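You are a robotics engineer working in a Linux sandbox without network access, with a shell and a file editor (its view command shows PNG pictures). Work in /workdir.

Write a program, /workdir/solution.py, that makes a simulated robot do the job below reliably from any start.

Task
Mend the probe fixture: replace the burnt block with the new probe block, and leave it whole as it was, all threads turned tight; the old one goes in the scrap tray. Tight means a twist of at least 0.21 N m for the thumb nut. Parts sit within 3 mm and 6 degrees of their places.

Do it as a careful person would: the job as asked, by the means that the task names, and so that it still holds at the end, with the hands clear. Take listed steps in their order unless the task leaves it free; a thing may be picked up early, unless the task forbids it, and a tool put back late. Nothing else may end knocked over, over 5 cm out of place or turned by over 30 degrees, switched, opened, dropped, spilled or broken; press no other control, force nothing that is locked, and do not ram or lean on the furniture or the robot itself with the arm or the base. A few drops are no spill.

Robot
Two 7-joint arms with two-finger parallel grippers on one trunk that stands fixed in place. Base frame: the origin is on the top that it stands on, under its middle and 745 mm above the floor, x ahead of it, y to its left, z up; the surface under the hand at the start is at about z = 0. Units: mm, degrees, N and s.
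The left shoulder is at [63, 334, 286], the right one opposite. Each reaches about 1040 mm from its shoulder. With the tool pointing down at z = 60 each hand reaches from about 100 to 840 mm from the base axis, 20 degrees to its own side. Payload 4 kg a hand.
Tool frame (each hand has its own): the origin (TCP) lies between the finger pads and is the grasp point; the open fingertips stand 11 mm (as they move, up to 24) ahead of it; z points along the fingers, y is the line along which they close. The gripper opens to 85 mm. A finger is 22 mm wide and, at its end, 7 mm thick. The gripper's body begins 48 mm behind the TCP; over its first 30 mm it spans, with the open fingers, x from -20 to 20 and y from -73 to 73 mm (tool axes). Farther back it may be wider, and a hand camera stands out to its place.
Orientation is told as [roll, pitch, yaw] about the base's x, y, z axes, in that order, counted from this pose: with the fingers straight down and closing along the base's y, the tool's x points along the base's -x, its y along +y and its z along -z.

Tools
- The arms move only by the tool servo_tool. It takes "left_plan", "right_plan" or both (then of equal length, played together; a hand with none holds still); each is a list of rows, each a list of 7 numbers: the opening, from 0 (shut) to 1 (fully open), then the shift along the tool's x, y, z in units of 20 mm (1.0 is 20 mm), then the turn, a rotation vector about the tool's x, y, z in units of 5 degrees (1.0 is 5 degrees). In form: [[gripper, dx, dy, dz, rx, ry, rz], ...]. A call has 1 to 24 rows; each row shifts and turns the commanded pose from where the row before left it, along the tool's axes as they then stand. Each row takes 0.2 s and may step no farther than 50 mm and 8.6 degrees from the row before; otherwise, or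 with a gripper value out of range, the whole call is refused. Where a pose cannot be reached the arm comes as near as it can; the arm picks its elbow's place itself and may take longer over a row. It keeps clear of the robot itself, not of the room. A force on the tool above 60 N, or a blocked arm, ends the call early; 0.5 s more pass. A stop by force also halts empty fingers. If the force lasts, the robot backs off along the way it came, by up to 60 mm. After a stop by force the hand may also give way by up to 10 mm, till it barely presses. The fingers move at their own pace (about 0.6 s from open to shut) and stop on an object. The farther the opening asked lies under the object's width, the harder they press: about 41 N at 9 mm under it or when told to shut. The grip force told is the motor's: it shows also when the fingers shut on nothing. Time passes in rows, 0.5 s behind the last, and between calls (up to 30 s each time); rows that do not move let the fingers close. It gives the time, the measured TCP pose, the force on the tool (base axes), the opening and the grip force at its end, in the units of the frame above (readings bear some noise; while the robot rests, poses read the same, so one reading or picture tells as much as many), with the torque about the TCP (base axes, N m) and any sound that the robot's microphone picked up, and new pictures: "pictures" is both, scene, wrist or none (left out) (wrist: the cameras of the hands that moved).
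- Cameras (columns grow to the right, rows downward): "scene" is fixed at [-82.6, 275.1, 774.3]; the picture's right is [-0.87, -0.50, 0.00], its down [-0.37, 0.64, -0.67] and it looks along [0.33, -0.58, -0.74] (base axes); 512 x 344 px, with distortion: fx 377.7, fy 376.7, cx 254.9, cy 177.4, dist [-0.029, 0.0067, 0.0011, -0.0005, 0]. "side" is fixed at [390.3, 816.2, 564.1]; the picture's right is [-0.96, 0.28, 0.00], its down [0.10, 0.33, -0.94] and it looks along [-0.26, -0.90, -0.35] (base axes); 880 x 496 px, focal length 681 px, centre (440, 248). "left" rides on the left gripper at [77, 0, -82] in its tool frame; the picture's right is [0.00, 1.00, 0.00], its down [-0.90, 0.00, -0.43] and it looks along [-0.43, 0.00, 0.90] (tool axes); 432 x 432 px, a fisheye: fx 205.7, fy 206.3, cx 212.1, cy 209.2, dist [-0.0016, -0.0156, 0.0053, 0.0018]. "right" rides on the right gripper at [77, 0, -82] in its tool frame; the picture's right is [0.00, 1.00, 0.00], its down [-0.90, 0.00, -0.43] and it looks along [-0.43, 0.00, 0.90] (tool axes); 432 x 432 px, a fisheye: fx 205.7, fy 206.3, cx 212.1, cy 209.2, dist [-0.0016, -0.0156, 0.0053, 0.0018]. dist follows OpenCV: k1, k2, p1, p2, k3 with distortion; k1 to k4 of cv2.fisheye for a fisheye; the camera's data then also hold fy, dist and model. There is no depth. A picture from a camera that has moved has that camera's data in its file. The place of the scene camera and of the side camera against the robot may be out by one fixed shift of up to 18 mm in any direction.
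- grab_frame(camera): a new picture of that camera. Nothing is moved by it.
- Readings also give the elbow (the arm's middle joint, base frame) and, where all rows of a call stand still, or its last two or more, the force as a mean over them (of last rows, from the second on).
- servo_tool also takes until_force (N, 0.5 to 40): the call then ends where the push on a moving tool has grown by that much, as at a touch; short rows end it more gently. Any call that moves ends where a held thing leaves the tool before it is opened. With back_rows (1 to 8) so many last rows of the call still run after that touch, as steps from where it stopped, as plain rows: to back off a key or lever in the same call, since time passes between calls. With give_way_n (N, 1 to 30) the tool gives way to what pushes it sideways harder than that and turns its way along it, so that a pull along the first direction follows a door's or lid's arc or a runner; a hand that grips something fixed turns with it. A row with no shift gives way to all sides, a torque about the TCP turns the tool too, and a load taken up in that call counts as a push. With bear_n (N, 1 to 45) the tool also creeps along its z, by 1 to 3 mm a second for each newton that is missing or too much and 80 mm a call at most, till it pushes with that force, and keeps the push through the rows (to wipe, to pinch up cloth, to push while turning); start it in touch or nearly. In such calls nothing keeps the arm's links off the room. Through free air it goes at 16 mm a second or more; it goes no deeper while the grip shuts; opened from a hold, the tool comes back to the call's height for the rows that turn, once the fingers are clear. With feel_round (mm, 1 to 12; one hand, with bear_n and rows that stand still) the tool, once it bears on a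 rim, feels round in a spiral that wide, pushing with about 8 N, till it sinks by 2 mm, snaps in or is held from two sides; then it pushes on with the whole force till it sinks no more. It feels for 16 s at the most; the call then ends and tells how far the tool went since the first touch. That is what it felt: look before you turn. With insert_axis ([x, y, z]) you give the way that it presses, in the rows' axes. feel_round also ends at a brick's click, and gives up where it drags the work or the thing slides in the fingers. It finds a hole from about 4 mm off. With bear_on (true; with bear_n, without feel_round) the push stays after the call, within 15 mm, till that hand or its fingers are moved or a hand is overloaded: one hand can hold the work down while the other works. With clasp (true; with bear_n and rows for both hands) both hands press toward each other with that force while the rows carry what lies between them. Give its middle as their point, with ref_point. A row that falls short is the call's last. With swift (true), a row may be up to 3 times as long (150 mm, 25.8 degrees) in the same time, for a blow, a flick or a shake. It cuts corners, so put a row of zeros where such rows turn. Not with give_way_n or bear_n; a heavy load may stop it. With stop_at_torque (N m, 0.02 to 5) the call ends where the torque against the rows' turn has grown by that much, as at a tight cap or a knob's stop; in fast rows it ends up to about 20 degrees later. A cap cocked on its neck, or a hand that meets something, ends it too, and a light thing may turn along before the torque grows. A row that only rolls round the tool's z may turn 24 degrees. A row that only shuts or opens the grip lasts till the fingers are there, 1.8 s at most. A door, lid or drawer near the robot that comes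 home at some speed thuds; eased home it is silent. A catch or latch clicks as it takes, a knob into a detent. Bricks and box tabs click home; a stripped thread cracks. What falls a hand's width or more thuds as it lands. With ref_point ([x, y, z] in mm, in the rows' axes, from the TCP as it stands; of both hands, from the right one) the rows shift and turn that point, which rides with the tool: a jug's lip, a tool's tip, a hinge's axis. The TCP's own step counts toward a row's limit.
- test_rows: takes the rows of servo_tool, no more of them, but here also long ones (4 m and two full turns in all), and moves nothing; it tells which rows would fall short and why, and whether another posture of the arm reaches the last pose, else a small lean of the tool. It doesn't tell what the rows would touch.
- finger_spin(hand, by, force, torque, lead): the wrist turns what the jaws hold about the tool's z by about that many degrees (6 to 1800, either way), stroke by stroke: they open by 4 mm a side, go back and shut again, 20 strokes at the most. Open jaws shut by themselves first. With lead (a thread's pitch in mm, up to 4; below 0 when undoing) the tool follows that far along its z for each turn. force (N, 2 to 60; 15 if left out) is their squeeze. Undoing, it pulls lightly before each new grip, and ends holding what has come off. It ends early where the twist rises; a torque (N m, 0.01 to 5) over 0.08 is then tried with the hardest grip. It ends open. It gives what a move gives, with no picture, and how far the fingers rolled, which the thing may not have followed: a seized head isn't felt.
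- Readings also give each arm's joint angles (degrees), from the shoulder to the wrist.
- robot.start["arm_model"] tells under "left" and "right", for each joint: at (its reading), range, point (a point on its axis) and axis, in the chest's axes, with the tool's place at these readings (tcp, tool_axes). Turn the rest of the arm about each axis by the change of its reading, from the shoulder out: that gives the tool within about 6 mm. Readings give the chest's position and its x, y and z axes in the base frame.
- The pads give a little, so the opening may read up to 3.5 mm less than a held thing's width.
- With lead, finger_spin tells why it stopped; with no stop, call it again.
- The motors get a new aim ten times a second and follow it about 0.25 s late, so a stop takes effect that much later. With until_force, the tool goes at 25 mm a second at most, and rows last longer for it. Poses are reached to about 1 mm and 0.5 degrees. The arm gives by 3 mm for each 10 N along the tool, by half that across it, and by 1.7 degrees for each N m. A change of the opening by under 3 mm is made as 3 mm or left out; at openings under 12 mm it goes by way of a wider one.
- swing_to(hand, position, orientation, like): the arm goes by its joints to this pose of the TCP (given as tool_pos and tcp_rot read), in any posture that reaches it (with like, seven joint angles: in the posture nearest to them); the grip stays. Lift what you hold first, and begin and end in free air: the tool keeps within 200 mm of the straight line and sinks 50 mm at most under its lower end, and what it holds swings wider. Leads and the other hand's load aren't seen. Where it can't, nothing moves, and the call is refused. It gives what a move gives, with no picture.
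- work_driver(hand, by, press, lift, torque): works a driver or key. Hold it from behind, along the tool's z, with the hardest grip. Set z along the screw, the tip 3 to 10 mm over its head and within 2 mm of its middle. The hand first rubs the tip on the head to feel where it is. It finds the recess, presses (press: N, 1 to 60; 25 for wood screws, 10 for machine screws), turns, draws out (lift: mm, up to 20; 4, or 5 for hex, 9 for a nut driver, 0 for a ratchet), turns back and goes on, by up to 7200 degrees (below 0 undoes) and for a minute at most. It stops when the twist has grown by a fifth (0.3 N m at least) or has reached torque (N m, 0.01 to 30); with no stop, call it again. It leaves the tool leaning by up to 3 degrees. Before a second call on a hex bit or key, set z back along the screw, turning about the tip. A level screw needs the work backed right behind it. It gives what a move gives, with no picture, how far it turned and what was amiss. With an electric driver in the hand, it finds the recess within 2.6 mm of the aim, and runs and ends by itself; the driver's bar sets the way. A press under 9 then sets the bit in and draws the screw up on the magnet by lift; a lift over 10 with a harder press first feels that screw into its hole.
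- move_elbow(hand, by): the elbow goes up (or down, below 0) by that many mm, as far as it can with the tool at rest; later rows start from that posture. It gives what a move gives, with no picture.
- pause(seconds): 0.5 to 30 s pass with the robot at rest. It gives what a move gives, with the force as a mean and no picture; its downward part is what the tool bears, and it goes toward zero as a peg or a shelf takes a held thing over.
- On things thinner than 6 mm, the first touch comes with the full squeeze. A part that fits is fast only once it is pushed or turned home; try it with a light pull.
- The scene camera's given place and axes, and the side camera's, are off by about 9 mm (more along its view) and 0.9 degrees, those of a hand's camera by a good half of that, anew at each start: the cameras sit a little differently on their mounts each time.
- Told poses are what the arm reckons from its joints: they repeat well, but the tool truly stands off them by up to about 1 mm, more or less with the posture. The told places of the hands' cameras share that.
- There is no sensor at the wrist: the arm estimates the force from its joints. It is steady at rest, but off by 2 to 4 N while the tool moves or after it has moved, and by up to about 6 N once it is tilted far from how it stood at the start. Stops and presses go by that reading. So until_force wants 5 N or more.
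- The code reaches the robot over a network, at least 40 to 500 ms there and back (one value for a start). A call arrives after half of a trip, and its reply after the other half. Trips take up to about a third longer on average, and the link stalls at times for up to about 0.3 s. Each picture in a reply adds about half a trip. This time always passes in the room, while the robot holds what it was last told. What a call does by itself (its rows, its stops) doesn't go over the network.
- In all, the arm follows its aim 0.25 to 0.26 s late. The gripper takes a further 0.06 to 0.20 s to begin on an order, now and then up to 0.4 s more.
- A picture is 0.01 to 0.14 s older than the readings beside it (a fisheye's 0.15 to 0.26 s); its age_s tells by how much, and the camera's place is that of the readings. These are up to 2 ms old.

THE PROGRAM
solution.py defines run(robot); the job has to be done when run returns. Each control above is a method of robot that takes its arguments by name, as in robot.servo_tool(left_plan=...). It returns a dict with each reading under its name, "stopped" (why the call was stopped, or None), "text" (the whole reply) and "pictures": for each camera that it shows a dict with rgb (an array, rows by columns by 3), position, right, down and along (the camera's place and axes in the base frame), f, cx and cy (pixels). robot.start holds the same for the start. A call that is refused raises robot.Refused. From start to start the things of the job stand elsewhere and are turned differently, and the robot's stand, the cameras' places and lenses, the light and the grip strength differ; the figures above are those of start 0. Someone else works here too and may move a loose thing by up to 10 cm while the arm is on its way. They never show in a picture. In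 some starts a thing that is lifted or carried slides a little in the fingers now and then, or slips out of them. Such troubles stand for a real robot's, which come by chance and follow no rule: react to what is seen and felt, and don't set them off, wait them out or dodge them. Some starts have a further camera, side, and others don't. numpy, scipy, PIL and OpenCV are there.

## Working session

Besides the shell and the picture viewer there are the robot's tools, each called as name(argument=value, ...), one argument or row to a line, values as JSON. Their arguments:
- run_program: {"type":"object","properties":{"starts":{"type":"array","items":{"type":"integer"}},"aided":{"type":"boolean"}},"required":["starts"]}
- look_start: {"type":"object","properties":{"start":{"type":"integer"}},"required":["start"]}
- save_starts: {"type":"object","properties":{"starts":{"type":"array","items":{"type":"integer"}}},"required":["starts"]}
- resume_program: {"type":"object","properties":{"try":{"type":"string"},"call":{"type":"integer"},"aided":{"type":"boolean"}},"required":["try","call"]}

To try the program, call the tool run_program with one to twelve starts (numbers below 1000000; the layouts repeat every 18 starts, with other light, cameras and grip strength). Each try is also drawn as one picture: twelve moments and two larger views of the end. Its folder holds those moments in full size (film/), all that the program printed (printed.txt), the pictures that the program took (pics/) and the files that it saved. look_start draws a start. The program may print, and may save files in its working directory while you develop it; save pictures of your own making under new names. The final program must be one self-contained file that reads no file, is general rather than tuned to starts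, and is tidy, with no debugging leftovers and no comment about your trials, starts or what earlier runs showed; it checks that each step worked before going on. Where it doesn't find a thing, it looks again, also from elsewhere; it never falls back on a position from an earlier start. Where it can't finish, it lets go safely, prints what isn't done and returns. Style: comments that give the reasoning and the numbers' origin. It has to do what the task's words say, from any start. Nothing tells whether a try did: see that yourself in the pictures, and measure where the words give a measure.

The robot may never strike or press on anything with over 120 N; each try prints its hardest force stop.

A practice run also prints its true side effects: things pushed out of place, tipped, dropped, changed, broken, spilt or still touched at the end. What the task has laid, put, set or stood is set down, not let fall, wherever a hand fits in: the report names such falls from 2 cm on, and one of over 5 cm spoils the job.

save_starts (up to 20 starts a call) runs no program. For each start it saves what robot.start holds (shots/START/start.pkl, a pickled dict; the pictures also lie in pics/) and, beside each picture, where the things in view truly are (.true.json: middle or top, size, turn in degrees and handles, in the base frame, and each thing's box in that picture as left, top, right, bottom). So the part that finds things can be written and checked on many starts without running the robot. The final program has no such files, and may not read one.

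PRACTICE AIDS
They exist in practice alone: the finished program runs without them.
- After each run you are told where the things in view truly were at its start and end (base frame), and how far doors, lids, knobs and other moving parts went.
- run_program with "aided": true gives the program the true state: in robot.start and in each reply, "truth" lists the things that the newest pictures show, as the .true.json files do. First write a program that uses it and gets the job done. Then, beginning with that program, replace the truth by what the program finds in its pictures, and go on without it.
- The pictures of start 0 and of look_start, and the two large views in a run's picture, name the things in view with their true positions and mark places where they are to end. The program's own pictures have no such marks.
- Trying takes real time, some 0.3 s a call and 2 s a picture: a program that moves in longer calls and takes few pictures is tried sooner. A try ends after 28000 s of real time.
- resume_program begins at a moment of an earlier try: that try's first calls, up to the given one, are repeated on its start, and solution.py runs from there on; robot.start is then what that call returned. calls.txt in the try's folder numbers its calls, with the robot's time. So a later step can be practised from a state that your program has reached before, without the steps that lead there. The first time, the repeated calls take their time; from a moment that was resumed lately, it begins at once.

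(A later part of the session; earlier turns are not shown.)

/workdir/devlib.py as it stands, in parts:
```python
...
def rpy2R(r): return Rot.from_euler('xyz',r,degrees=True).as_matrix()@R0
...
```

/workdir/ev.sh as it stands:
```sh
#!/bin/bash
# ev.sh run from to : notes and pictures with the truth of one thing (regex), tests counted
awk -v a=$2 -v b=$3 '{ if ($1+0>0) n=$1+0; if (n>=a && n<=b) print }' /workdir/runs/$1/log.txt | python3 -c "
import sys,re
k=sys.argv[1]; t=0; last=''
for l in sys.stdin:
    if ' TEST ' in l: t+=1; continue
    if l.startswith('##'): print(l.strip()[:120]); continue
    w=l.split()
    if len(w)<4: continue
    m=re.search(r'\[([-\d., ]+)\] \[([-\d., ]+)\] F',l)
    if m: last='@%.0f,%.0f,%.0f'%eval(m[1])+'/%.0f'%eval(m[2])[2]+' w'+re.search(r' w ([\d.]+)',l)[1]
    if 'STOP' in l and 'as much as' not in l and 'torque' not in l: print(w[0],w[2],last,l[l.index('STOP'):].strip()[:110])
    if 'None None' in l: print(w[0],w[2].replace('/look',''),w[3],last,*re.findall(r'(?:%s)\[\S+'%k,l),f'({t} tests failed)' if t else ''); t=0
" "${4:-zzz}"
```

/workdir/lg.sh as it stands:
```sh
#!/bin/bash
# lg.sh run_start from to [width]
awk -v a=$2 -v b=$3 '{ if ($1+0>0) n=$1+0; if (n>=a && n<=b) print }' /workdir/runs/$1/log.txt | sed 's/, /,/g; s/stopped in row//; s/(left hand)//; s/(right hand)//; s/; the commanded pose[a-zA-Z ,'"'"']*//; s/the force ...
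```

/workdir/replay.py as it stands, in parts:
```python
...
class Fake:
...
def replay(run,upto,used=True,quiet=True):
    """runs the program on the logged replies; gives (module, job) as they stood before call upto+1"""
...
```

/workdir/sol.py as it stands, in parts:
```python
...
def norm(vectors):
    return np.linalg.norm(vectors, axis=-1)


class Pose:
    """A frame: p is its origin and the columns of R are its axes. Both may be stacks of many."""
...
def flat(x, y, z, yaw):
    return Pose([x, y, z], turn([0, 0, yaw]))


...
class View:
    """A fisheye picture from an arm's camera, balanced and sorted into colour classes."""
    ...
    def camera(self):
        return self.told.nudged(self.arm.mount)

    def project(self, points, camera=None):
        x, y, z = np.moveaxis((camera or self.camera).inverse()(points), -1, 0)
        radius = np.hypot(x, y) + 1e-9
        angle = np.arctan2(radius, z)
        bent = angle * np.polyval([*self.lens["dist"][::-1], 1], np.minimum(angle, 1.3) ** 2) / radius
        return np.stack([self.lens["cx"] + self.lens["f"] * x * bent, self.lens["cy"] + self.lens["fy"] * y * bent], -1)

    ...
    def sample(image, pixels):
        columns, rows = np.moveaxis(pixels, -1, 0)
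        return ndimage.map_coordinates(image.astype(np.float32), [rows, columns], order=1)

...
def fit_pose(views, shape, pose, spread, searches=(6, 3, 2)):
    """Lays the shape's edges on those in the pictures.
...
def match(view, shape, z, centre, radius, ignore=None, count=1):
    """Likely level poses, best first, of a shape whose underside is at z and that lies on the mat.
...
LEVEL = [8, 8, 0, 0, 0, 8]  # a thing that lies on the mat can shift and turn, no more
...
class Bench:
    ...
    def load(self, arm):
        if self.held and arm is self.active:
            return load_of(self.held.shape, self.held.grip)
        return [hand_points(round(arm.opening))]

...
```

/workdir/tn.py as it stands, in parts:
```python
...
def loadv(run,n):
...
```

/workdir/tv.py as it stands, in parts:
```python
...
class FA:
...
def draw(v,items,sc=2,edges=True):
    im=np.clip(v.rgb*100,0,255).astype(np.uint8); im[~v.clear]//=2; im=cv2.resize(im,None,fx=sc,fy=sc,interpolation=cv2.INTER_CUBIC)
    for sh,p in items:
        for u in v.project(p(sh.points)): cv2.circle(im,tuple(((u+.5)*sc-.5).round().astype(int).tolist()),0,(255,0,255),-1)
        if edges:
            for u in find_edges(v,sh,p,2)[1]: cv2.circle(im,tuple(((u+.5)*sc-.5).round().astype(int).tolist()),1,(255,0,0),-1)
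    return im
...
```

run_program(
  starts=[1,3,5,7,8,9],
  aided=true,
)

```text
start 1: the program ran to its end; ended at 474 s after 287 calls; force stops 0; side effects: none; picture: runs/019_start1/film.png
truly, at the start (base frame, mm): probe block middle [152.0, 46.0, 15.0], turned 51.0 degrees; guide plate middle [177.0, -265.0, 45.0], turned -90.0 degrees; thumb nut middle [177.0, -203.0, 58.0], turned -90.0 degrees; thumb nut middle [177.0, -327.0, 58.0], turned -90.0 degrees; burnt block middle [177.0, -265.0, 39.0], turned -90.0 degrees; scrap tray top [129.0, -573.0, 4.0], turned -62.0 degrees; leaflet middle [371.0, -310.0, 133.0], turned -81.0 degrees; small probe carton middle [547.0, 155.0, 50.0], turned -86.0 degrees; small pin carton middle [537.0, -765.0, 50.0], turned -89.0 degrees
truly, at the end (base frame, mm): probe block middle [178.0, -266.0, 39.0], turned 90.0 degrees; guide plate middle [165.0, -103.0, 20.0], turned -106.0 degrees; thumb nut middle [157.0, -103.0, 8.0], turned -148.0 degrees; thumb nut middle [62.0, -169.0, 8.0], turned 176.0 degrees; burnt block middle [129.0, -573.0, 19.0], turned 118.0 degrees; scrap tray top [129.0, -573.0, 4.0], turned -62.0 degrees; leaflet middle [371.0, -310.0, 133.0], turned -81.0 degrees; long red sleeve middle [165.0, 329.0, 20.0], turned -90.0 degrees; long red sleeve middle [129.0, 329.0, 20.0], turned -90.0 degrees; long red sleeve middle [165.0, 361.0, 20.0], turned -90.0 degrees; long red sleeve middle [129.0, 361.0, 20.0], turned -90.0 degrees; small probe carton middle [547.0, 155.0, 50.0], turned -86.0 degrees
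[26] calibrated left 4 0.95 [ 3.8  1.7  7.9 -0.2  0.5  0.3] [ 176.6 -264.3    0. ]
[153] Trouble with the guide plate: stopped in row 6 (left hand): the held thing left the tool; the commanded pose is now the measured one.
[187] calibrated right 3 0.94 [ 2.5  5.3 -5.4 -0.4  0.3  0.9] [ 176.6 -264.2    0. ]
[201] The scrap tray has been moved.
[277] The guide plate has been moved.
[284] The guide plate has been moved.
[287] Not finished: the guide plate could not be brought to the fixture.
sim 473.9 real 280

start 3: the program ran to its end; ended at 584 s after 255 calls; force stops 0; side effects: none; picture: runs/019_start3/film.png
truly, at the start (base frame, mm): probe block middle [94.0, -112.0, 15.0], turned 10.0 degrees; guide plate middle [177.0, -265.0, 45.0], turned -90.0 degrees; thumb nut middle [177.0, -203.0, 58.0], turned -90.0 degrees; thumb nut middle [177.0, -327.0, 58.0], turned -90.0 degrees; burnt block middle [177.0, -265.0, 39.0], turned -90.0 degrees; scrap tray top [117.0, -540.0, 4.0], turned -69.0 degrees; leaflet middle [404.0, -191.0, 133.0], turned -109.0 degrees; small probe carton middle [547.0, 155.0, 50.0], turned -86.0 degrees; small pin carton middle [537.0, -765.0, 50.0], turned -89.0 degrees
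truly, at the end (base frame, mm): probe block middle [177.0, -265.0, 39.0], turned 90.0 degrees; guide plate middle [227.0, -25.0, 15.0], turned -18.0 degrees; thumb nut middle [64.0, -201.0, 8.0], turned -130.0 degrees; thumb nut middle [224.0, -56.0, 8.0], turned 160.0 degrees; burnt block middle [123.0, -548.0, 19.0], turned 111.0 degrees; scrap tray top [117.0, -539.0, 4.0], turned -69.0 degrees; leaflet middle [404.0, -191.0, 133.0], turned -109.0 degrees
[26] calibrated left 4 0.95 [-0.4 -4.1 -6.1  0.  -0.3  0.2] [ 176.8 -265.4    0. ]
[165] calibrated right 3 0.94 [-0.7 -0.3  6.4 -0.3 -0.2  0.3] [ 176.6 -265.5    0. ]
[204] Trouble with the probe block: the probe block does not go down on its stud.
[224] Trouble with the guide plate: stopped in row 4 (left hand): the held thing left the tool; the commanded pose is now the measured one.
[251] Trouble with the guide plate: no hand can take the guide plate anywhere.
[253] Trouble with the guide plate: no hand can take the guide plate anywhere.
[255] Not finished: the guide plate could not be brought to the fixture.
sim 584.2 real 300

start 5: the program ran to its end; ended at 473 s after 228 calls; force stops 0; side effects: pf block is still touched; picture: runs/019_start5/film.png
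truly, at the start (base frame, mm): probe block middle [161.0, -26.0, 15.0], turned -169.0 degrees; guide plate middle [177.0, -265.0, 45.0], turned -90.0 degrees; thumb nut middle [177.0, -203.0, 58.0], turned -90.0 degrees; thumb nut middle [177.0, -327.0, 58.0], turned -90.0 degrees; burnt block middle [177.0, -265.0, 39.0], turned -90.0 degrees; scrap tray top [162.0, -571.0, 4.0], turned -89.0 degrees; small probe carton middle [547.0, 155.0, 50.0], turned -86.0 degrees; leaflet middle [366.0, -341.0, 133.0], turned -85.0 degrees; small pin carton middle [537.0, -765.0, 50.0], turned -89.0 degrees; scrap tray middle [162.0, -571.0, 20.0], turned -89.0 degrees
truly, at the end (base frame, mm): probe block middle [179.0, -239.0, 85.0], turned -91.0 degrees; guide plate middle [303.0, 88.0, 5.0], turned -60.0 degrees; thumb nut middle [159.0, -103.0, 8.0], turned -128.0 degrees; thumb nut middle [63.0, -168.0, 8.0], turned 168.0 degrees; burnt block middle [160.0, -572.0, 19.0], turned 91.0 degrees; scrap tray top [162.0, -571.0, 4.0], turned -89.0 degrees; leaflet middle [366.0, -341.0, 133.0], turned -85.0 degrees; scrap tray middle [162.0, -571.0, 20.0], turned -89.0 degrees
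[26] calibrated left 4 0.95 [ 1.2  2.8 -6.2 -0.2 -0.2  0.1] [ 176.7 -264.6    0. ]
[174] calibrated right 3 0.97 [ 1.3  1.1 -2.6 -0.5 -0.2  0.2] [ 176.8 -264.7    0. ]
[198] The probe block has been moved.
[203] The probe block has been moved.
[208] The probe block has been moved.
[227] Trouble with the probe block: the arm fell short.
[228] Not finished: the arm fell short.
sim 473.3 real 266

start 7: the program ran to its end; ended at 1704 s after 1347 calls; force stops 0; side effects: none; picture: runs/019_start7/film.png
truly, at the start (base frame, mm): probe block middle [61.0, -188.0, 15.0], turned 51.0 degrees; guide plate middle [177.0, -265.0, 45.0], turned -90.0 degrees; thumb nut middle [177.0, -203.0, 58.0], turned -90.0 degrees; thumb nut middle [177.0, -327.0, 58.0], turned -90.0 degrees; burnt block middle [177.0, -265.0, 39.0], turned -90.0 degrees; scrap tray top [152.0, -532.0, 4.0], turned -67.0 degrees; small pin carton middle [537.0, -765.0, 50.0], turned -89.0 degrees; leaflet middle [386.0, -303.0, 133.0], turned -94.0 degrees; small probe carton middle [547.0, 155.0, 50.0], turned -86.0 degrees; scrap tray middle [152.0, -532.0, 20.0], turned -67.0 degrees
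truly, at the end (base frame, mm): probe block middle [61.0, -188.0, 15.0], turned 51.0 degrees; guide plate middle [272.0, 40.0, 5.0], turned -60.0 degrees; thumb nut middle [206.0, -24.0, 8.0], turned -124.0 degrees; thumb nut middle [191.0, -104.0, 8.0], turned 173.0 degrees; burnt block middle [177.0, -265.0, 39.0], turned -90.0 degrees; scrap tray top [152.0, -532.0, 4.0], turned -67.0 degrees; small probe carton middle [547.0, 155.0, 50.0], turned -86.0 degrees; long red sleeve middle [165.0, 329.0, 20.0], turned -90.0 degrees; long red sleeve middle [129.0, 329.0, 20.0], turned -90.0 degrees; long red sleeve middle [165.0, 361.0, 20.0], turned -90.0 degrees; long red sleeve middle [129.0, 361.0, 20.0], turned -90.0 degrees
[26] calibrated left 4 0.95 [ 4.5  2.7 -1.7 -0.6 -0.   0.1] [ 177.3 -265.3    0. ]
[139] Trouble with the burnt block: stopped in row 11 (left hand): the held thing left the tool; the commanded pose is now the measured one.
[227] Trouble with the burnt block: the burnt block is nowhere to be seen.
[313] Trouble with the burnt block: the burnt block is nowhere to be seen.
[1258] Trouble with the burnt block: the burnt block is nowhere to be seen.
[1345] Trouble with the burnt block: the burnt block is nowhere to be seen.
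[1347] Not finished: the burnt block could not be brought to the tray.
sim 1703.7 real 1026

start 8: the program ran to its end; ended at 604 s after 265 calls; force stops 0; side effects: none; picture: runs/019_start8/film.png
truly, at the start (base frame, mm): probe block middle [46.0, 114.0, 15.0], turned -166.0 degrees; guide plate middle [177.0, -65.0, 45.0], turned -90.0 degrees; thumb nut middle [177.0, -3.0, 58.0], turned -90.0 degrees; thumb nut middle [177.0, -127.0, 58.0], turned -90.0 degrees; burnt block middle [177.0, -65.0, 39.0], turned -90.0 degrees; scrap tray top [197.0, -371.0, 4.0], turned -95.0 degrees; small pin carton middle [537.0, -565.0, 50.0], turned -89.0 degrees; leaflet middle [372.0, 10.0, 133.0], turned -73.0 degrees; scrap tray middle [197.0, -371.0, 20.0], turned -95.0 degrees
truly, at the end (base frame, mm): probe block middle [176.0, -64.0, 39.0], turned -90.0 degrees; guide plate middle [177.0, -64.0, 45.0], turned -91.0 degrees; thumb nut middle [177.0, -3.0, 58.0], turned -147.0 degrees; thumb nut middle [177.0, -127.0, 58.0], turned -178.0 degrees; burnt block middle [202.0, -366.0, 19.0], turned -94.0 degrees; scrap tray top [197.0, -371.0, 4.0], turned -95.0 degrees; small probe carton middle [547.0, 355.0, 50.0], turned -86.0 degrees; leaflet middle [372.0, 10.0, 133.0], turned -73.0 degrees; long red sleeve middle [165.0, 529.0, 20.0], turned -90.0 degrees; long red sleeve middle [129.0, 529.0, 20.0], turned -90.0 degrees
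[26] calibrated left 4 0.93 [-0.1 -1.7 -5.1 -0.3 -0.6 -0.1] [176.7 -64.4   0. ]
[138] calibrated right 3 0.95 [ 3.6 -0.4 -2.2  0.   0.2 -0.4] [176.8 -64.6   0. ]
[265] The fixture is mended.
sim 604.1 real 350

start 9: the program ran to its end; ended at 666 s after 272 calls; force stops 0; side effects: none; picture: runs/019_start9/film.png
truly, at the start (base frame, mm): probe block middle [73.0, 166.0, 15.0], turned 47.0 degrees; guide plate middle [127.0, -15.0, 45.0], turned -90.0 degrees; thumb nut middle [127.0, 47.0, 58.0], turned -90.0 degrees; thumb nut middle [127.0, -77.0, 58.0], turned -90.0 degrees; burnt block middle [127.0, -15.0, 39.0], turned -90.0 degrees; scrap tray top [212.0, -315.0, 4.0], turned -103.0 degrees; small pin carton middle [487.0, -515.0, 50.0], turned -89.0 degrees; leaflet middle [346.0, 55.0, 133.0], turned -103.0 degrees; scrap tray middle [212.0, -315.0, 20.0], turned -103.0 degrees
truly, at the end (base frame, mm): probe block middle [127.0, -14.0, 39.0], turned 90.0 degrees; guide plate middle [127.0, -15.0, 45.0], turned -90.0 degrees; thumb nut middle [127.0, 47.0, 58.0], turned 117.0 degrees; thumb nut middle [127.0, -77.0, 58.0], turned -162.0 degrees; burnt block middle [213.0, -314.0, 19.0], turned -103.0 degrees; scrap tray top [212.0, -315.0, 4.0], turned -103.0 degrees; leaflet middle [346.0, 55.0, 133.0], turned -103.0 degrees; small probe carton middle [497.0, 405.0, 50.0], turned -86.0 degrees
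[26] calibrated left 4 0.89 [ 3.6  1.1 -0.7 -0.  -0.3  0.2] [126.5 -14.6   0. ]
[128] Trouble with the probe block: the arm fell short.
[143] calibrated right 3 0.91 [ 0.7  2.1 -5.5  0.1  0.5  0. ] [126.6 -14.3   0. ]
[272] The fixture is mended.
sim 666.3 real 360
```

```bash
cd /workdir && ./ev.sh 019_start5 190 230 probe | cut -c1-130;  ./lg.sh 019_start5 219 228 150 | grep -v None; echo; ./ev.sh 019_start3 195 226 'probe|guide' | cut -c1-130; ./lg.sh 019_start9 126 129 190
```

```text
## The burnt block is in the tray.
198 pick l @161,-25,49/-169 w62.1 probe[161,-26,15]-169/0 
## The probe block has been moved.
203 pick l @128,-32,50/11 w62.1 probe[161,-26,15]-169/0 
## The probe block has been moved.
208 pick l @144,-28,50/-169 w62.1 probe[161,-26,15]-169/0 
## The probe block has been moved.
213 pick l @127,-33,50/11 w62.1 probe[161,-26,15]-169/0 
216 pick l @140,-30,25/11 w62.1 probe[161,-26,15]-169/0 
221 put_home/measure_grip l @177,-265,102/90 w40.0 probe[177,-243,92]-90/0 
## grip probe block [ 2.5  0.1 -0.1] [ 0.1 -1.1  0.1] 0.49
## short 38.7
## felt 38.2
## Trouble with the probe block: the arm fell short.
## Not finished: the arm fell short.
220 449.3 put_home/follow l 12  [176.7,-264.8,101.9] [0.0,0.1,89.8] F [0.5,1.0,0.0] Tz -0.07 w 40.0  
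## grip probe block [ 2.5  0.1 -0.1] [ 0.1 -1.1  0.1] 0.49
222 450.5 put_home/lower_onto/follow l 2  [176.7,-264.2,102.0] [0.0,0.1,89.8] F [0.6,-1.0,-0.2] Tz -0.08 w 40.0  
223 452.4 put_home/lower_onto/feel_to l 15 {'until_force': 6.0} [177.1,-263.4,87.6] [-0.1,-0.4,89.7] F [-0.3,-1.0,-0.2] Tz -0.05 w 40.0 STOP  6 : forc
## short 38.7
224 453.8 put_home l 4 {'bear_n': 8} [177.3,-263.7,87.2] [0.3,-0.6,89.7] F [-1.5,0.8,7.2] Tz 0.02 w 40.0  
225 454.6 put_home/feel_to l 1 {'until_force': 5} [177.3,-263.8,87.1] [0.3,-0.9,89.7] F [-1.7,0.8,10.9] Tz 0.01 w 40.0  
## felt 38.2
226 471.4 put_home l 4 {'bear_n': 8,'feel_round': 4} [176.8,-263.1,87.3] [0.2,-0.5,87.5] F [-0.5,-2.7,8.4] Tz 0.08 w 40.0  
227 472.2 put_home/feel_to l 1 {'until_force': 5} [177.6,-263.2,87.0] [-0.1,-0.6,88.5] F [1.3,-1.7,9.0] Tz 0.07 w 40.0  
## Trouble with the probe block: the arm fell short.
228 473.3 back_off/rise/follow l 2  [178.2,-260.4,94.2] [-0.1,-0.1,88.5] F [1.7,-0.7,-0.3] Tz 0.07 w 40.0  
## Not finished: the arm fell short.

198 put_home/measure_grip l @177,-262,103/90 w40.0 probe[177,-266,92]90/0 guide[240,24,5]-15/0 
## grip probe block [ 0.2 -0.2 -2. ] [-0.1  0.7 -0.2] 1.0
## short 23.2
## felt 23.0
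203 put_home @176,-260,57/89 w40.0 STOP stopped in row 4 (left hand): it sank and bears again, or is held from two sides; the comm
## felt 5.6
## Trouble with the probe block: the probe block does not go down on its stud.
208 put_home/measure_grip l @178,-262,105/90 w40.0 probe[178,-266,94]90/1 guide[240,24,5]-15/0 
## grip probe block [ 0.5 -0.1 -0.1] [-0.4 -1.   0.1] 0.96
## short -1.4
213 put_home l @177,-262,76/90 w62.4 probe[177,-265,39]90/0 guide[240,24,5]-15/0 
## The probe block is on the fixture.
217 pick l @241,23,48/165 w70.4 probe[177,-265,39]90/0 guide[240,24,5]-15/0 
220 pick l @241,23,24/165 w70.4 probe[177,-265,39]90/0 guide[240,24,5]-15/0 
224 put_home/follow @197,-113,81/164 w36.4 STOP stopped in row 4 (left hand): the held thing left the tool; the commanded pose is 
## Trouble with the guide plate: stopped in row 4 (left hand): the held thing left the tool; the commanded pose is now t
127 325.6 pick/approach/use/retire/follow l 24  [290.6,243.7,348.2] [-0.2,-0.1,166.9] F [-0.3,0.3,-0.2] Tz 0.07 w 62.4  
128 327.2 pick/approach/use/retire/follow l 4  [291.0,298.3,373.8] [-0.3,-0.1,-180.0] F [-0.4,0.8,0.4] Tz 0.11 w 62.4  
## Trouble with the probe block: the arm fell short.
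129 328.3 back_off/grip l 2  [290.9,298.0,373.6] [-0.4,-0.2,179.9] F [-0.4,0.8,0.4] Tz 0.11 w 62.4  
```

```bash
cd /workdir && cat > /tmp/t.py <<'E'
import sys; sys.path.insert(0,'/workdir')
from tn import *
ims=[]
for run,n,name,sh,z in (('019_start5',198,'probe block',BLOCK,0),('019_start1',201,'scrap tray',TRAY,0),('016_start2',133,'scrap tray',TRAY,0)):
    v,T=loadv(run,n)
    t=[t for t in T if t['name']==name and 'centre' in t][0]; P=flat(*t['centre'][:2],z,t['yaw'])
    r=match(v,sh,0,P.p,20,count=1); p,ag=fit_pose([v],sh,r[0][1],LEVEL); p2,ag2=fit_pose([v],sh,P,LEVEL)
    print(n,[(round(s,2),np.round(q.p-P.p)) for s,q in r],np.round(p.p-P.p,1),ag,np.round(p2.p-P.p,1),ag2)
    ims.append(draw(v,[(sh,p2)],1))
Image.fromarray(np.hstack(ims)).save('/tmp/a.png')
E
sed -i 's/find_edges(v,sh,p,2)/find_edges(v,sh,p,2,sh.contrasts[0])/' tv.py; python /tmp/t.py
```

```text
198 [(0.74, array([0., 0., 0.]))] [-0.2 -0.1  0. ] 1.0 [-0.2 -0.1  0. ] 1.0
201 [(0.48, array([-3.,  3.,  0.]))] [-12.3  24.3   0. ] 0.576271186440678 [ 0.8 -0.8  0. ] 0.9436619718309859
133 [(0.58, array([0., 0., 0.]))] [ 3.  -5.8  0. ] 0.3333333333333333 [ 4.  -4.9  0. ] 0.4805194805194805
```

View /tmp/a.png

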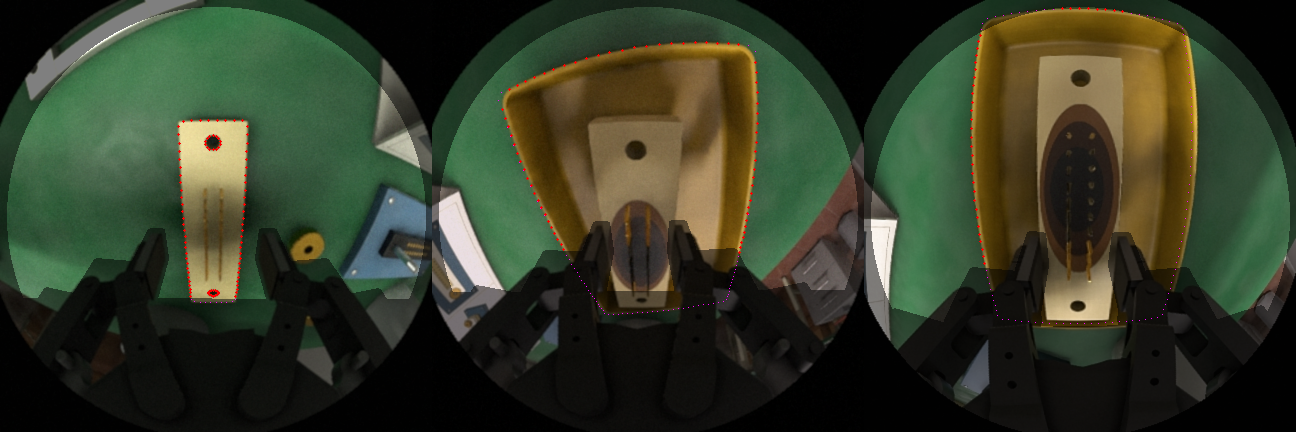

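```bash
cd /workdir && cat > data.py <<'E'
from tv import *
import replay
NAMES={'probe block':BLOCK,'burnt block':BLOCK,'guide plate':PLATE,'thumb nut':NUT,'scrap tray':TRAY}
def views(run):
    """(call, View, truth) for every picture of a run"""
    F=replay.Fake(run,0); rd=dict(F.start); M=pickle.load(open(f'runs/{run}/mount.pkl','rb'))
    for n,(name,r) in enumerate(F.R,1):
        rd.update(r)
        if name=='grab_frame':
            h=next(iter(r['pictures'])); a=FA(h); a.pose=Pose(rd[h+'_tool_pos'],rpy2R(rd[h+'_tcp_rot'])); a.width=rd[h+'_grip_width']; a.mount=M[h]
            yield n,View(r['pictures'][h],a),[t for t in r.get('truth',[]) if t['name'] in NAMES and 'centre' in t]
def tpose(t): return flat(*t['centre'][:2],t['centre'][2]-NAMES[t['name']].reach/2,t['yaw'])
E
cat > /tmp/t.py <<'E'
import sys; sys.path.insert(0,'/workdir')
from data import *
import collections
S=collections.defaultdict(list)
for run in ['016_start0','016_start2','016_start8','016_start9','019_start1','019_start3','019_start5','019_start8','019_start9']:
    for n,v,T in views(run):
        if not v.arm.mount.any(): continue
        for t in T:
            sh=NAMES[t['name']]; P=tpose(t); d=norm(v.camera.p-P.p)
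            if t['tilt']>2 or d>330 or sh is TRAY or (sh is BLOCK and 20<P.p[2]<26) or (t['name']=='burnt block' and 2<P.p[2]<6) or v.camera.p[2]<0.75*d: continue
            def col(pts):
                u=v.project(P(pts)); ok=v.sample(v.clear,u)>.9
                return np.array([v.sample(v.rgb[...,i],u[ok]) for i in range(3)]).T if ok.mean()>.7 else None
            h=sh.height
            if sh is BLOCK:
                m=col([[x,y,h] for x in(-20,-10,0,10,20) for y in(-11,11)]); e=col([[x,y,h] for x in(-52,-45,45,52) for y in(-15,15)])
                if m is None or e is None: continue
                m,e=np.median(m,0),np.median(e,0)
                S[t['name']].append([m[1]/e[1],np.log(m[0]/m[1]),np.log(m[2]/m[1]),np.log(e[0]/e[1]),np.log(e[2]/e[1]),np.log(e[1])])
            else:
                e=col([[x,y,h] for x in(-40,-20,0,20,40) for y in(-17,17)] if sh is PLATE else [[9,0,h],[0,9,h],[-9,0,h],[0,-9,h]])
                if e is not None: e=np.median(e,0); S[t['name']].append([np.log(e[0]/e[1]),np.log(e[2]/e[1]),np.log(e[1])])
np.set_printoptions(precision=2,suppress=True,linewidth=150)
for k,a in S.items(): print(k,len(a)); print(np.percentile(a,[0,3,50,97,100],axis=0).T)
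E
python /tmp/t.py
```

```text
guide plate 116
[[-0.07 -0.03  0.02  0.06  0.08]
 [-0.11 -0.1  -0.07  0.02  0.05]
 [ 0.28  0.49  0.78  1.04  1.17]]
thumb nut 268
[[-0.09 -0.05  0.25  0.31  0.35]
 [-1.5  -1.34 -1.12  0.    0.06]
 [-0.58 -0.31  0.29  1.09  1.37]]
probe block 35
[[ 0.47  0.49  0.88  1.1   1.34]
 [-0.09  0.01  0.08  0.15  0.15]
 [-0.45 -0.45 -0.34 -0.27 -0.27]
 [-0.12 -0.09  0.07  0.12  0.14]
 [-0.4  -0.39 -0.33 -0.26 -0.23]
 [ 0.22  0.25  0.72  0.85  0.88]]
burnt block 17
[[ 0.18  0.19  0.25  0.4   0.44]
 [ 0.    0.02  0.14  0.28  0.29]
 [-0.32 -0.26 -0.1  -0.01 -0.01]
 [ 0.04  0.04  0.1   0.15  0.16]
 [-0.38 -0.38 -0.34 -0.29 -0.29]
 [ 0.19  0.23  0.59  0.83  0.85]]
```

```bash
cd /workdir; ls; wc -l src/*; nproc
```

```text
__pycache__
build.sh
cl.sh
data.py
dev_solution.py
devlib.py
ed.py
ev.sh
kin.py
lg.sh
mock.py
mont.py
pics
replay.py
runs
shots
sol.py
solution.py
spy.py
src
start0
tabl.py
tf.sh
tn.py
tv.py
  121 src/p1_geom.py
  104 src/p2_shapes.py
  185 src/p3_vision.py
   86 src/p4_room.py
  243 src/p5_arm.py
  220 src/p6_bench.py
  429 src/p7_job.py
 1388 total
2
```

```bash
cd /workdir; cat src/p1_geom.py src/p2_shapes.py
```

```text
import functools
import itertools
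import re

import cv2
import numpy as np
from scipy import ndimage
from scipy.spatial.transform import Rotation

# ---------------------------------------------------------------------------------------------
# Geometry. Millimetres and degrees, in the robot's base frame unless said otherwise.

DOWN = np.diag([-1.0, 1.0, -1.0])  # the tool's axes at roll = pitch = yaw = 0
UP = np.array([0.0, 0.0, 1.0])


def turn(vector):
    """Rotation matrix of a rotation vector."""
    return Rotation.from_rotvec(vector, degrees=True).as_matrix()


def turn_of(matrix):
    return Rotation.from_matrix(matrix).as_rotvec(degrees=True)


def wrap(angle, period=360.0):
    return (angle + period / 2) % period - period / 2


def bearing(vector):
    return np.degrees(np.arctan2(vector[..., 1], vector[..., 0]))


def norm(vectors):
    return np.linalg.norm(vectors, axis=-1)


class Pose:
    """A frame: p is its origin and the columns of R are its axes. Both may be stacks of many."""

    def __init__(self, p=(0, 0, 0), R=np.eye(3)):
        self.p, self.R = np.array(p, float), np.array(R, float)

    def __matmul__(self, other):
        return Pose(self.p + self.R @ other.p, self.R @ other.R)

    def __call__(self, points):
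        return np.asarray(points, float) @ self.R.swapaxes(-1, -2) + (self.p if self.p.ndim == 1 else self.p[:, None])

    @staticmethod
    def stack(poses):
        return Pose([pose.p for pose in poses], [pose.R for pose in poses])

    def inverse(self):
        return Pose(-self.R.T @ self.p, self.R.T)

    def moved(self, shift):
        return Pose(self.p + shift, self.R)

    def at_height(self, z):
        return Pose([self.p[0], self.p[1], z], self.R)

    def spun(self, angle):
        """Turned about the vertical through its origin."""
        return Pose(self.p, turn([0, 0, angle]) @ self.R)

    def nudged(self, six):
        """Shifted along and turned about its own axes."""
        return self @ Pose(six[:3], turn(six[3:]))

    def toward(self, other, share):
        shift, rotation = (np.multiply.outer(share, way) for way in (other.p - self.p, turn_of(self.R.T @ other.R)))
        return Pose(self.p + shift, self.R @ turn(rotation))

    def gap(self, other):
        """Distance and angle to another pose."""
        return float(norm(other.p - self.p)), float(norm(turn_of(self.R.T @ other.R)))

    @property
    def yaw(self):
        """Heading of the x axis, read off the y axis so that it holds for a leaning tool too."""
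        return wrap(bearing(self.R[..., 1]) - np.copysign(90, self.R[..., 2, 2]))

    @property
    def tilt(self):
        return float(np.degrees(np.arccos(np.clip(self.R[2, 2], -1, 1))))


def flat(x, y, z, yaw):
    return Pose([x, y, z], turn([0, 0, yaw]))


def hand_down(x, y, z, yaw, lean=0.0):
    """Tool pose with the fingers down and the camera standing out toward yaw.

    A positive lean tips the wrist toward the camera's side; the fingers still close level.
    """
    return Pose([x, y, z], turn([0, 0, yaw]) @ turn([0, lean, 0]) @ np.diag([1.0, -1.0, -1.0]))


def box_points(low, high, step):
    """Points on the faces of a box, at most a step apart."""
    axes = [np.linspace(a, b, int(np.ceil(abs(b - a) / step)) + 1) for a, b in zip(low, high)]
    grid = np.stack(np.meshgrid(*axes, indexing="ij"), -1).reshape(-1, 3)
    return grid[((grid == low) | (grid == high)).any(1)]


def robust_fit(residuals, spread, scale, rounds=5):
    """Parameters that make the residuals small; each is held to zero by its prior spread.

    Residuals well over scale count little (Cauchy weights), so a few false edges do no harm.
    """
    spread = np.asarray(spread, float)
    x, free = np.zeros(len(spread)), np.flatnonzero(spread)
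    for _ in range(rounds):
        r = residuals(x)
        J = np.column_stack([(residuals(x + 0.01 * np.eye(len(x))[i]) - r) / 0.01 for i in free])
        w = 1 / (scale ** 2 + r ** 2)
        prior = spread[free] ** -2.0
        x[free] -= np.linalg.solve(J.T @ (w[:, None] * J) + np.diag(prior), J.T @ (w * r) + prior * x[free])
    return x


# ---------------------------------------------------------------------------------------------
# The parts and the hand. Sizes and heights are those of the fixture's parts as measured.

STUD_X = 62.0      # the two studs stand this far from the fixture's middle
STUD_TOP = 63.0    # their tips, which are narrower than the thread below
NUT_PITCH = 1.25
NUT_TRAVEL = 2200  # degrees from tight to free
TRAY_FLOOR = 4.0
TRAY_WALL = 6.0


class Shape:
    """An upright box or disc with its origin in the middle of its underside.

    colour names its pixel class. Each of its contrasts weighs red, green and blue so that the shape is
    brighter than something it may be seen against. reach is its height with what sticks out of its top.
    """

    def __init__(self, size, colour, contrasts, reach=None, disc=False, holes=()):
        self.size, self.colour, self.contrasts, self.disc = np.array(size, float), colour, contrasts, disc
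        self.height, self.reach = size[2], reach or size[2]
        self.half = self.size[:2] / 2
        self.hull = box_points([*-self.half, 0], [*self.half, self.reach], 12)
        self.symmetry = range(0, 360, 30 if disc else 180)  # turns that leave it as it was
        # Points on the edges of the top, and the normals that point off it. The sides are too
        # dark to be told from the mat.
        edges = self.circle(0, self.half[0], 28) if disc else self.rectangle(*self.half)
        edges += [(point, -out) for x in holes for point, out in self.circle(x, 4.3, 14)]
        self.points = np.array([point for point, _ in edges]) + self.height * UP
        self.normals = np.array([out for _, out in edges])

    @staticmethod
    def circle(x, radius, count):
        outs = [np.array([np.cos(a), np.sin(a), 0]) for a in np.arange(count) * 2 * np.pi / count]
        return [(radius * out + [x, 0, 0], out) for out in outs]

    @staticmethod
    def rectangle(a, b):
        along = [np.linspace(3 - h, h - 3, int(h / 2.5)) for h in (a, b)]
        return ([(np.array([x, s * b, 0]), np.array([0.0, s, 0])) for s in (-1, 1) for x in along[0]]
                + [(np.array([s * a, y, 0]), np.array([s, 0.0, 0])) for s in (-1, 1) for y in along[1]])

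    def outside(self, points):
        """How far points of its own frame lie outside its footprint; below zero they are inside."""
        if self.disc:
            return norm(points[..., :2]) - self.half[0]
        d = np.abs(points[..., :2]) - self.half
        return norm(np.maximum(d, 0)) + np.minimum(d.max(-1), 0)


BASE = Shape((200, 100, 12), "blue", [(-0.4, -0.4, 1.2)])
BLOCK = Shape((150, 40, 16), "cream", [(1, -0.2, -0.2)], reach=30, holes=(-STUD_X, STUD_X))
PLATE = Shape((150, 48, 10), "white", [(1, -0.2, -0.2)], holes=(-STUD_X, STUD_X))
NUT = Shape((30, 30, 16), "yellow", [(1, 0, -1.05), (1.2, -0.5, -0.3)], disc=True, holes=(0,))  # dull, or in glare
TRAY = Shape((200, 120, 40), "yellow", [(1.2, -0.5, -0.5)])
STACK = Shape((150, 48, 50), None, None)  # pedestal, block and plate, which stand on the base
SEAT = {BLOCK: 24.0, PLATE: 40.0, NUT: 50.0}  # the height of each part's underside on the fixture


def fingertip(width):
    """How far the fingertips stand ahead of the TCP: they swing on 57 mm links as they close."""
    return 24.3 - 57 + np.sqrt(57 ** 2 - ((width - 13) / 2) ** 2)


def hand_boxes(width):
    """The hand in tool axes as boxes (low corner, high corner), with the fingers this far apart."""
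    y, tip = width / 2, fingertip(width)
    boxes = [([-20, -25, -78], [20, 25, -54]),       # palm
             ([-42, -55, -160], [42, 55, -72]),      # gripper body
             ([-75, -20, -115], [-42, 20, -70]),     # box on the far side
             ([42, -22, -140], [95, 22, -66]),       # hand camera
             ([42, -48, -185], [88, 48, -135]),      # the arm's own camera
             ([-50, -50, -260], [50, 50, -160]),     # wrist tube
             ([-70, -70, -370], [70, 70, -260])]     # wrist joint
    for low, high in (([-11, y, tip - 38], [11, y + 8, tip]),               # pad
                      ([-16, y, -48], [16, y + 26, tip - 38]),              # links
                      ([-20, 25, -78], [20, 62 + y / 4, -48])):             # knuckle
        boxes += [(low, high), ([low[0], -high[1], low[2]], [high[0], -low[1], high[2]])]
    return boxes


@functools.cache
def hand_points(width):
    return np.vstack([box_points(low, high, 12 if high[2] > -100 else 30) for low, high in hand_boxes(width)])


def load_of(shape, grip):
    """Points on the hand and on what it holds, in tool axes."""
    return [hand_points(shape.size[1]), grip.inverse()(shape.hull)]


class Thing:
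    """A part or the tray: its pose, and its place ("fixture", "mat", "tray", "hand", None if lost)."""

    def __init__(self, name, shape, home=None):
        self.name, self.shape, self.home = name, shape, home
        self.pose = self.place = None
        self.stud = 0.0       # a nut's place along the fixture
        self.grip = None      # while it is held: the tool's pose in the thing's frame
        self.direct = False   # whether that grip serves to take it home
        self.stops = []       # where it was picked up without getting home from there
        self.unfit = set()    # arms that turned out to have no room to work on it
```

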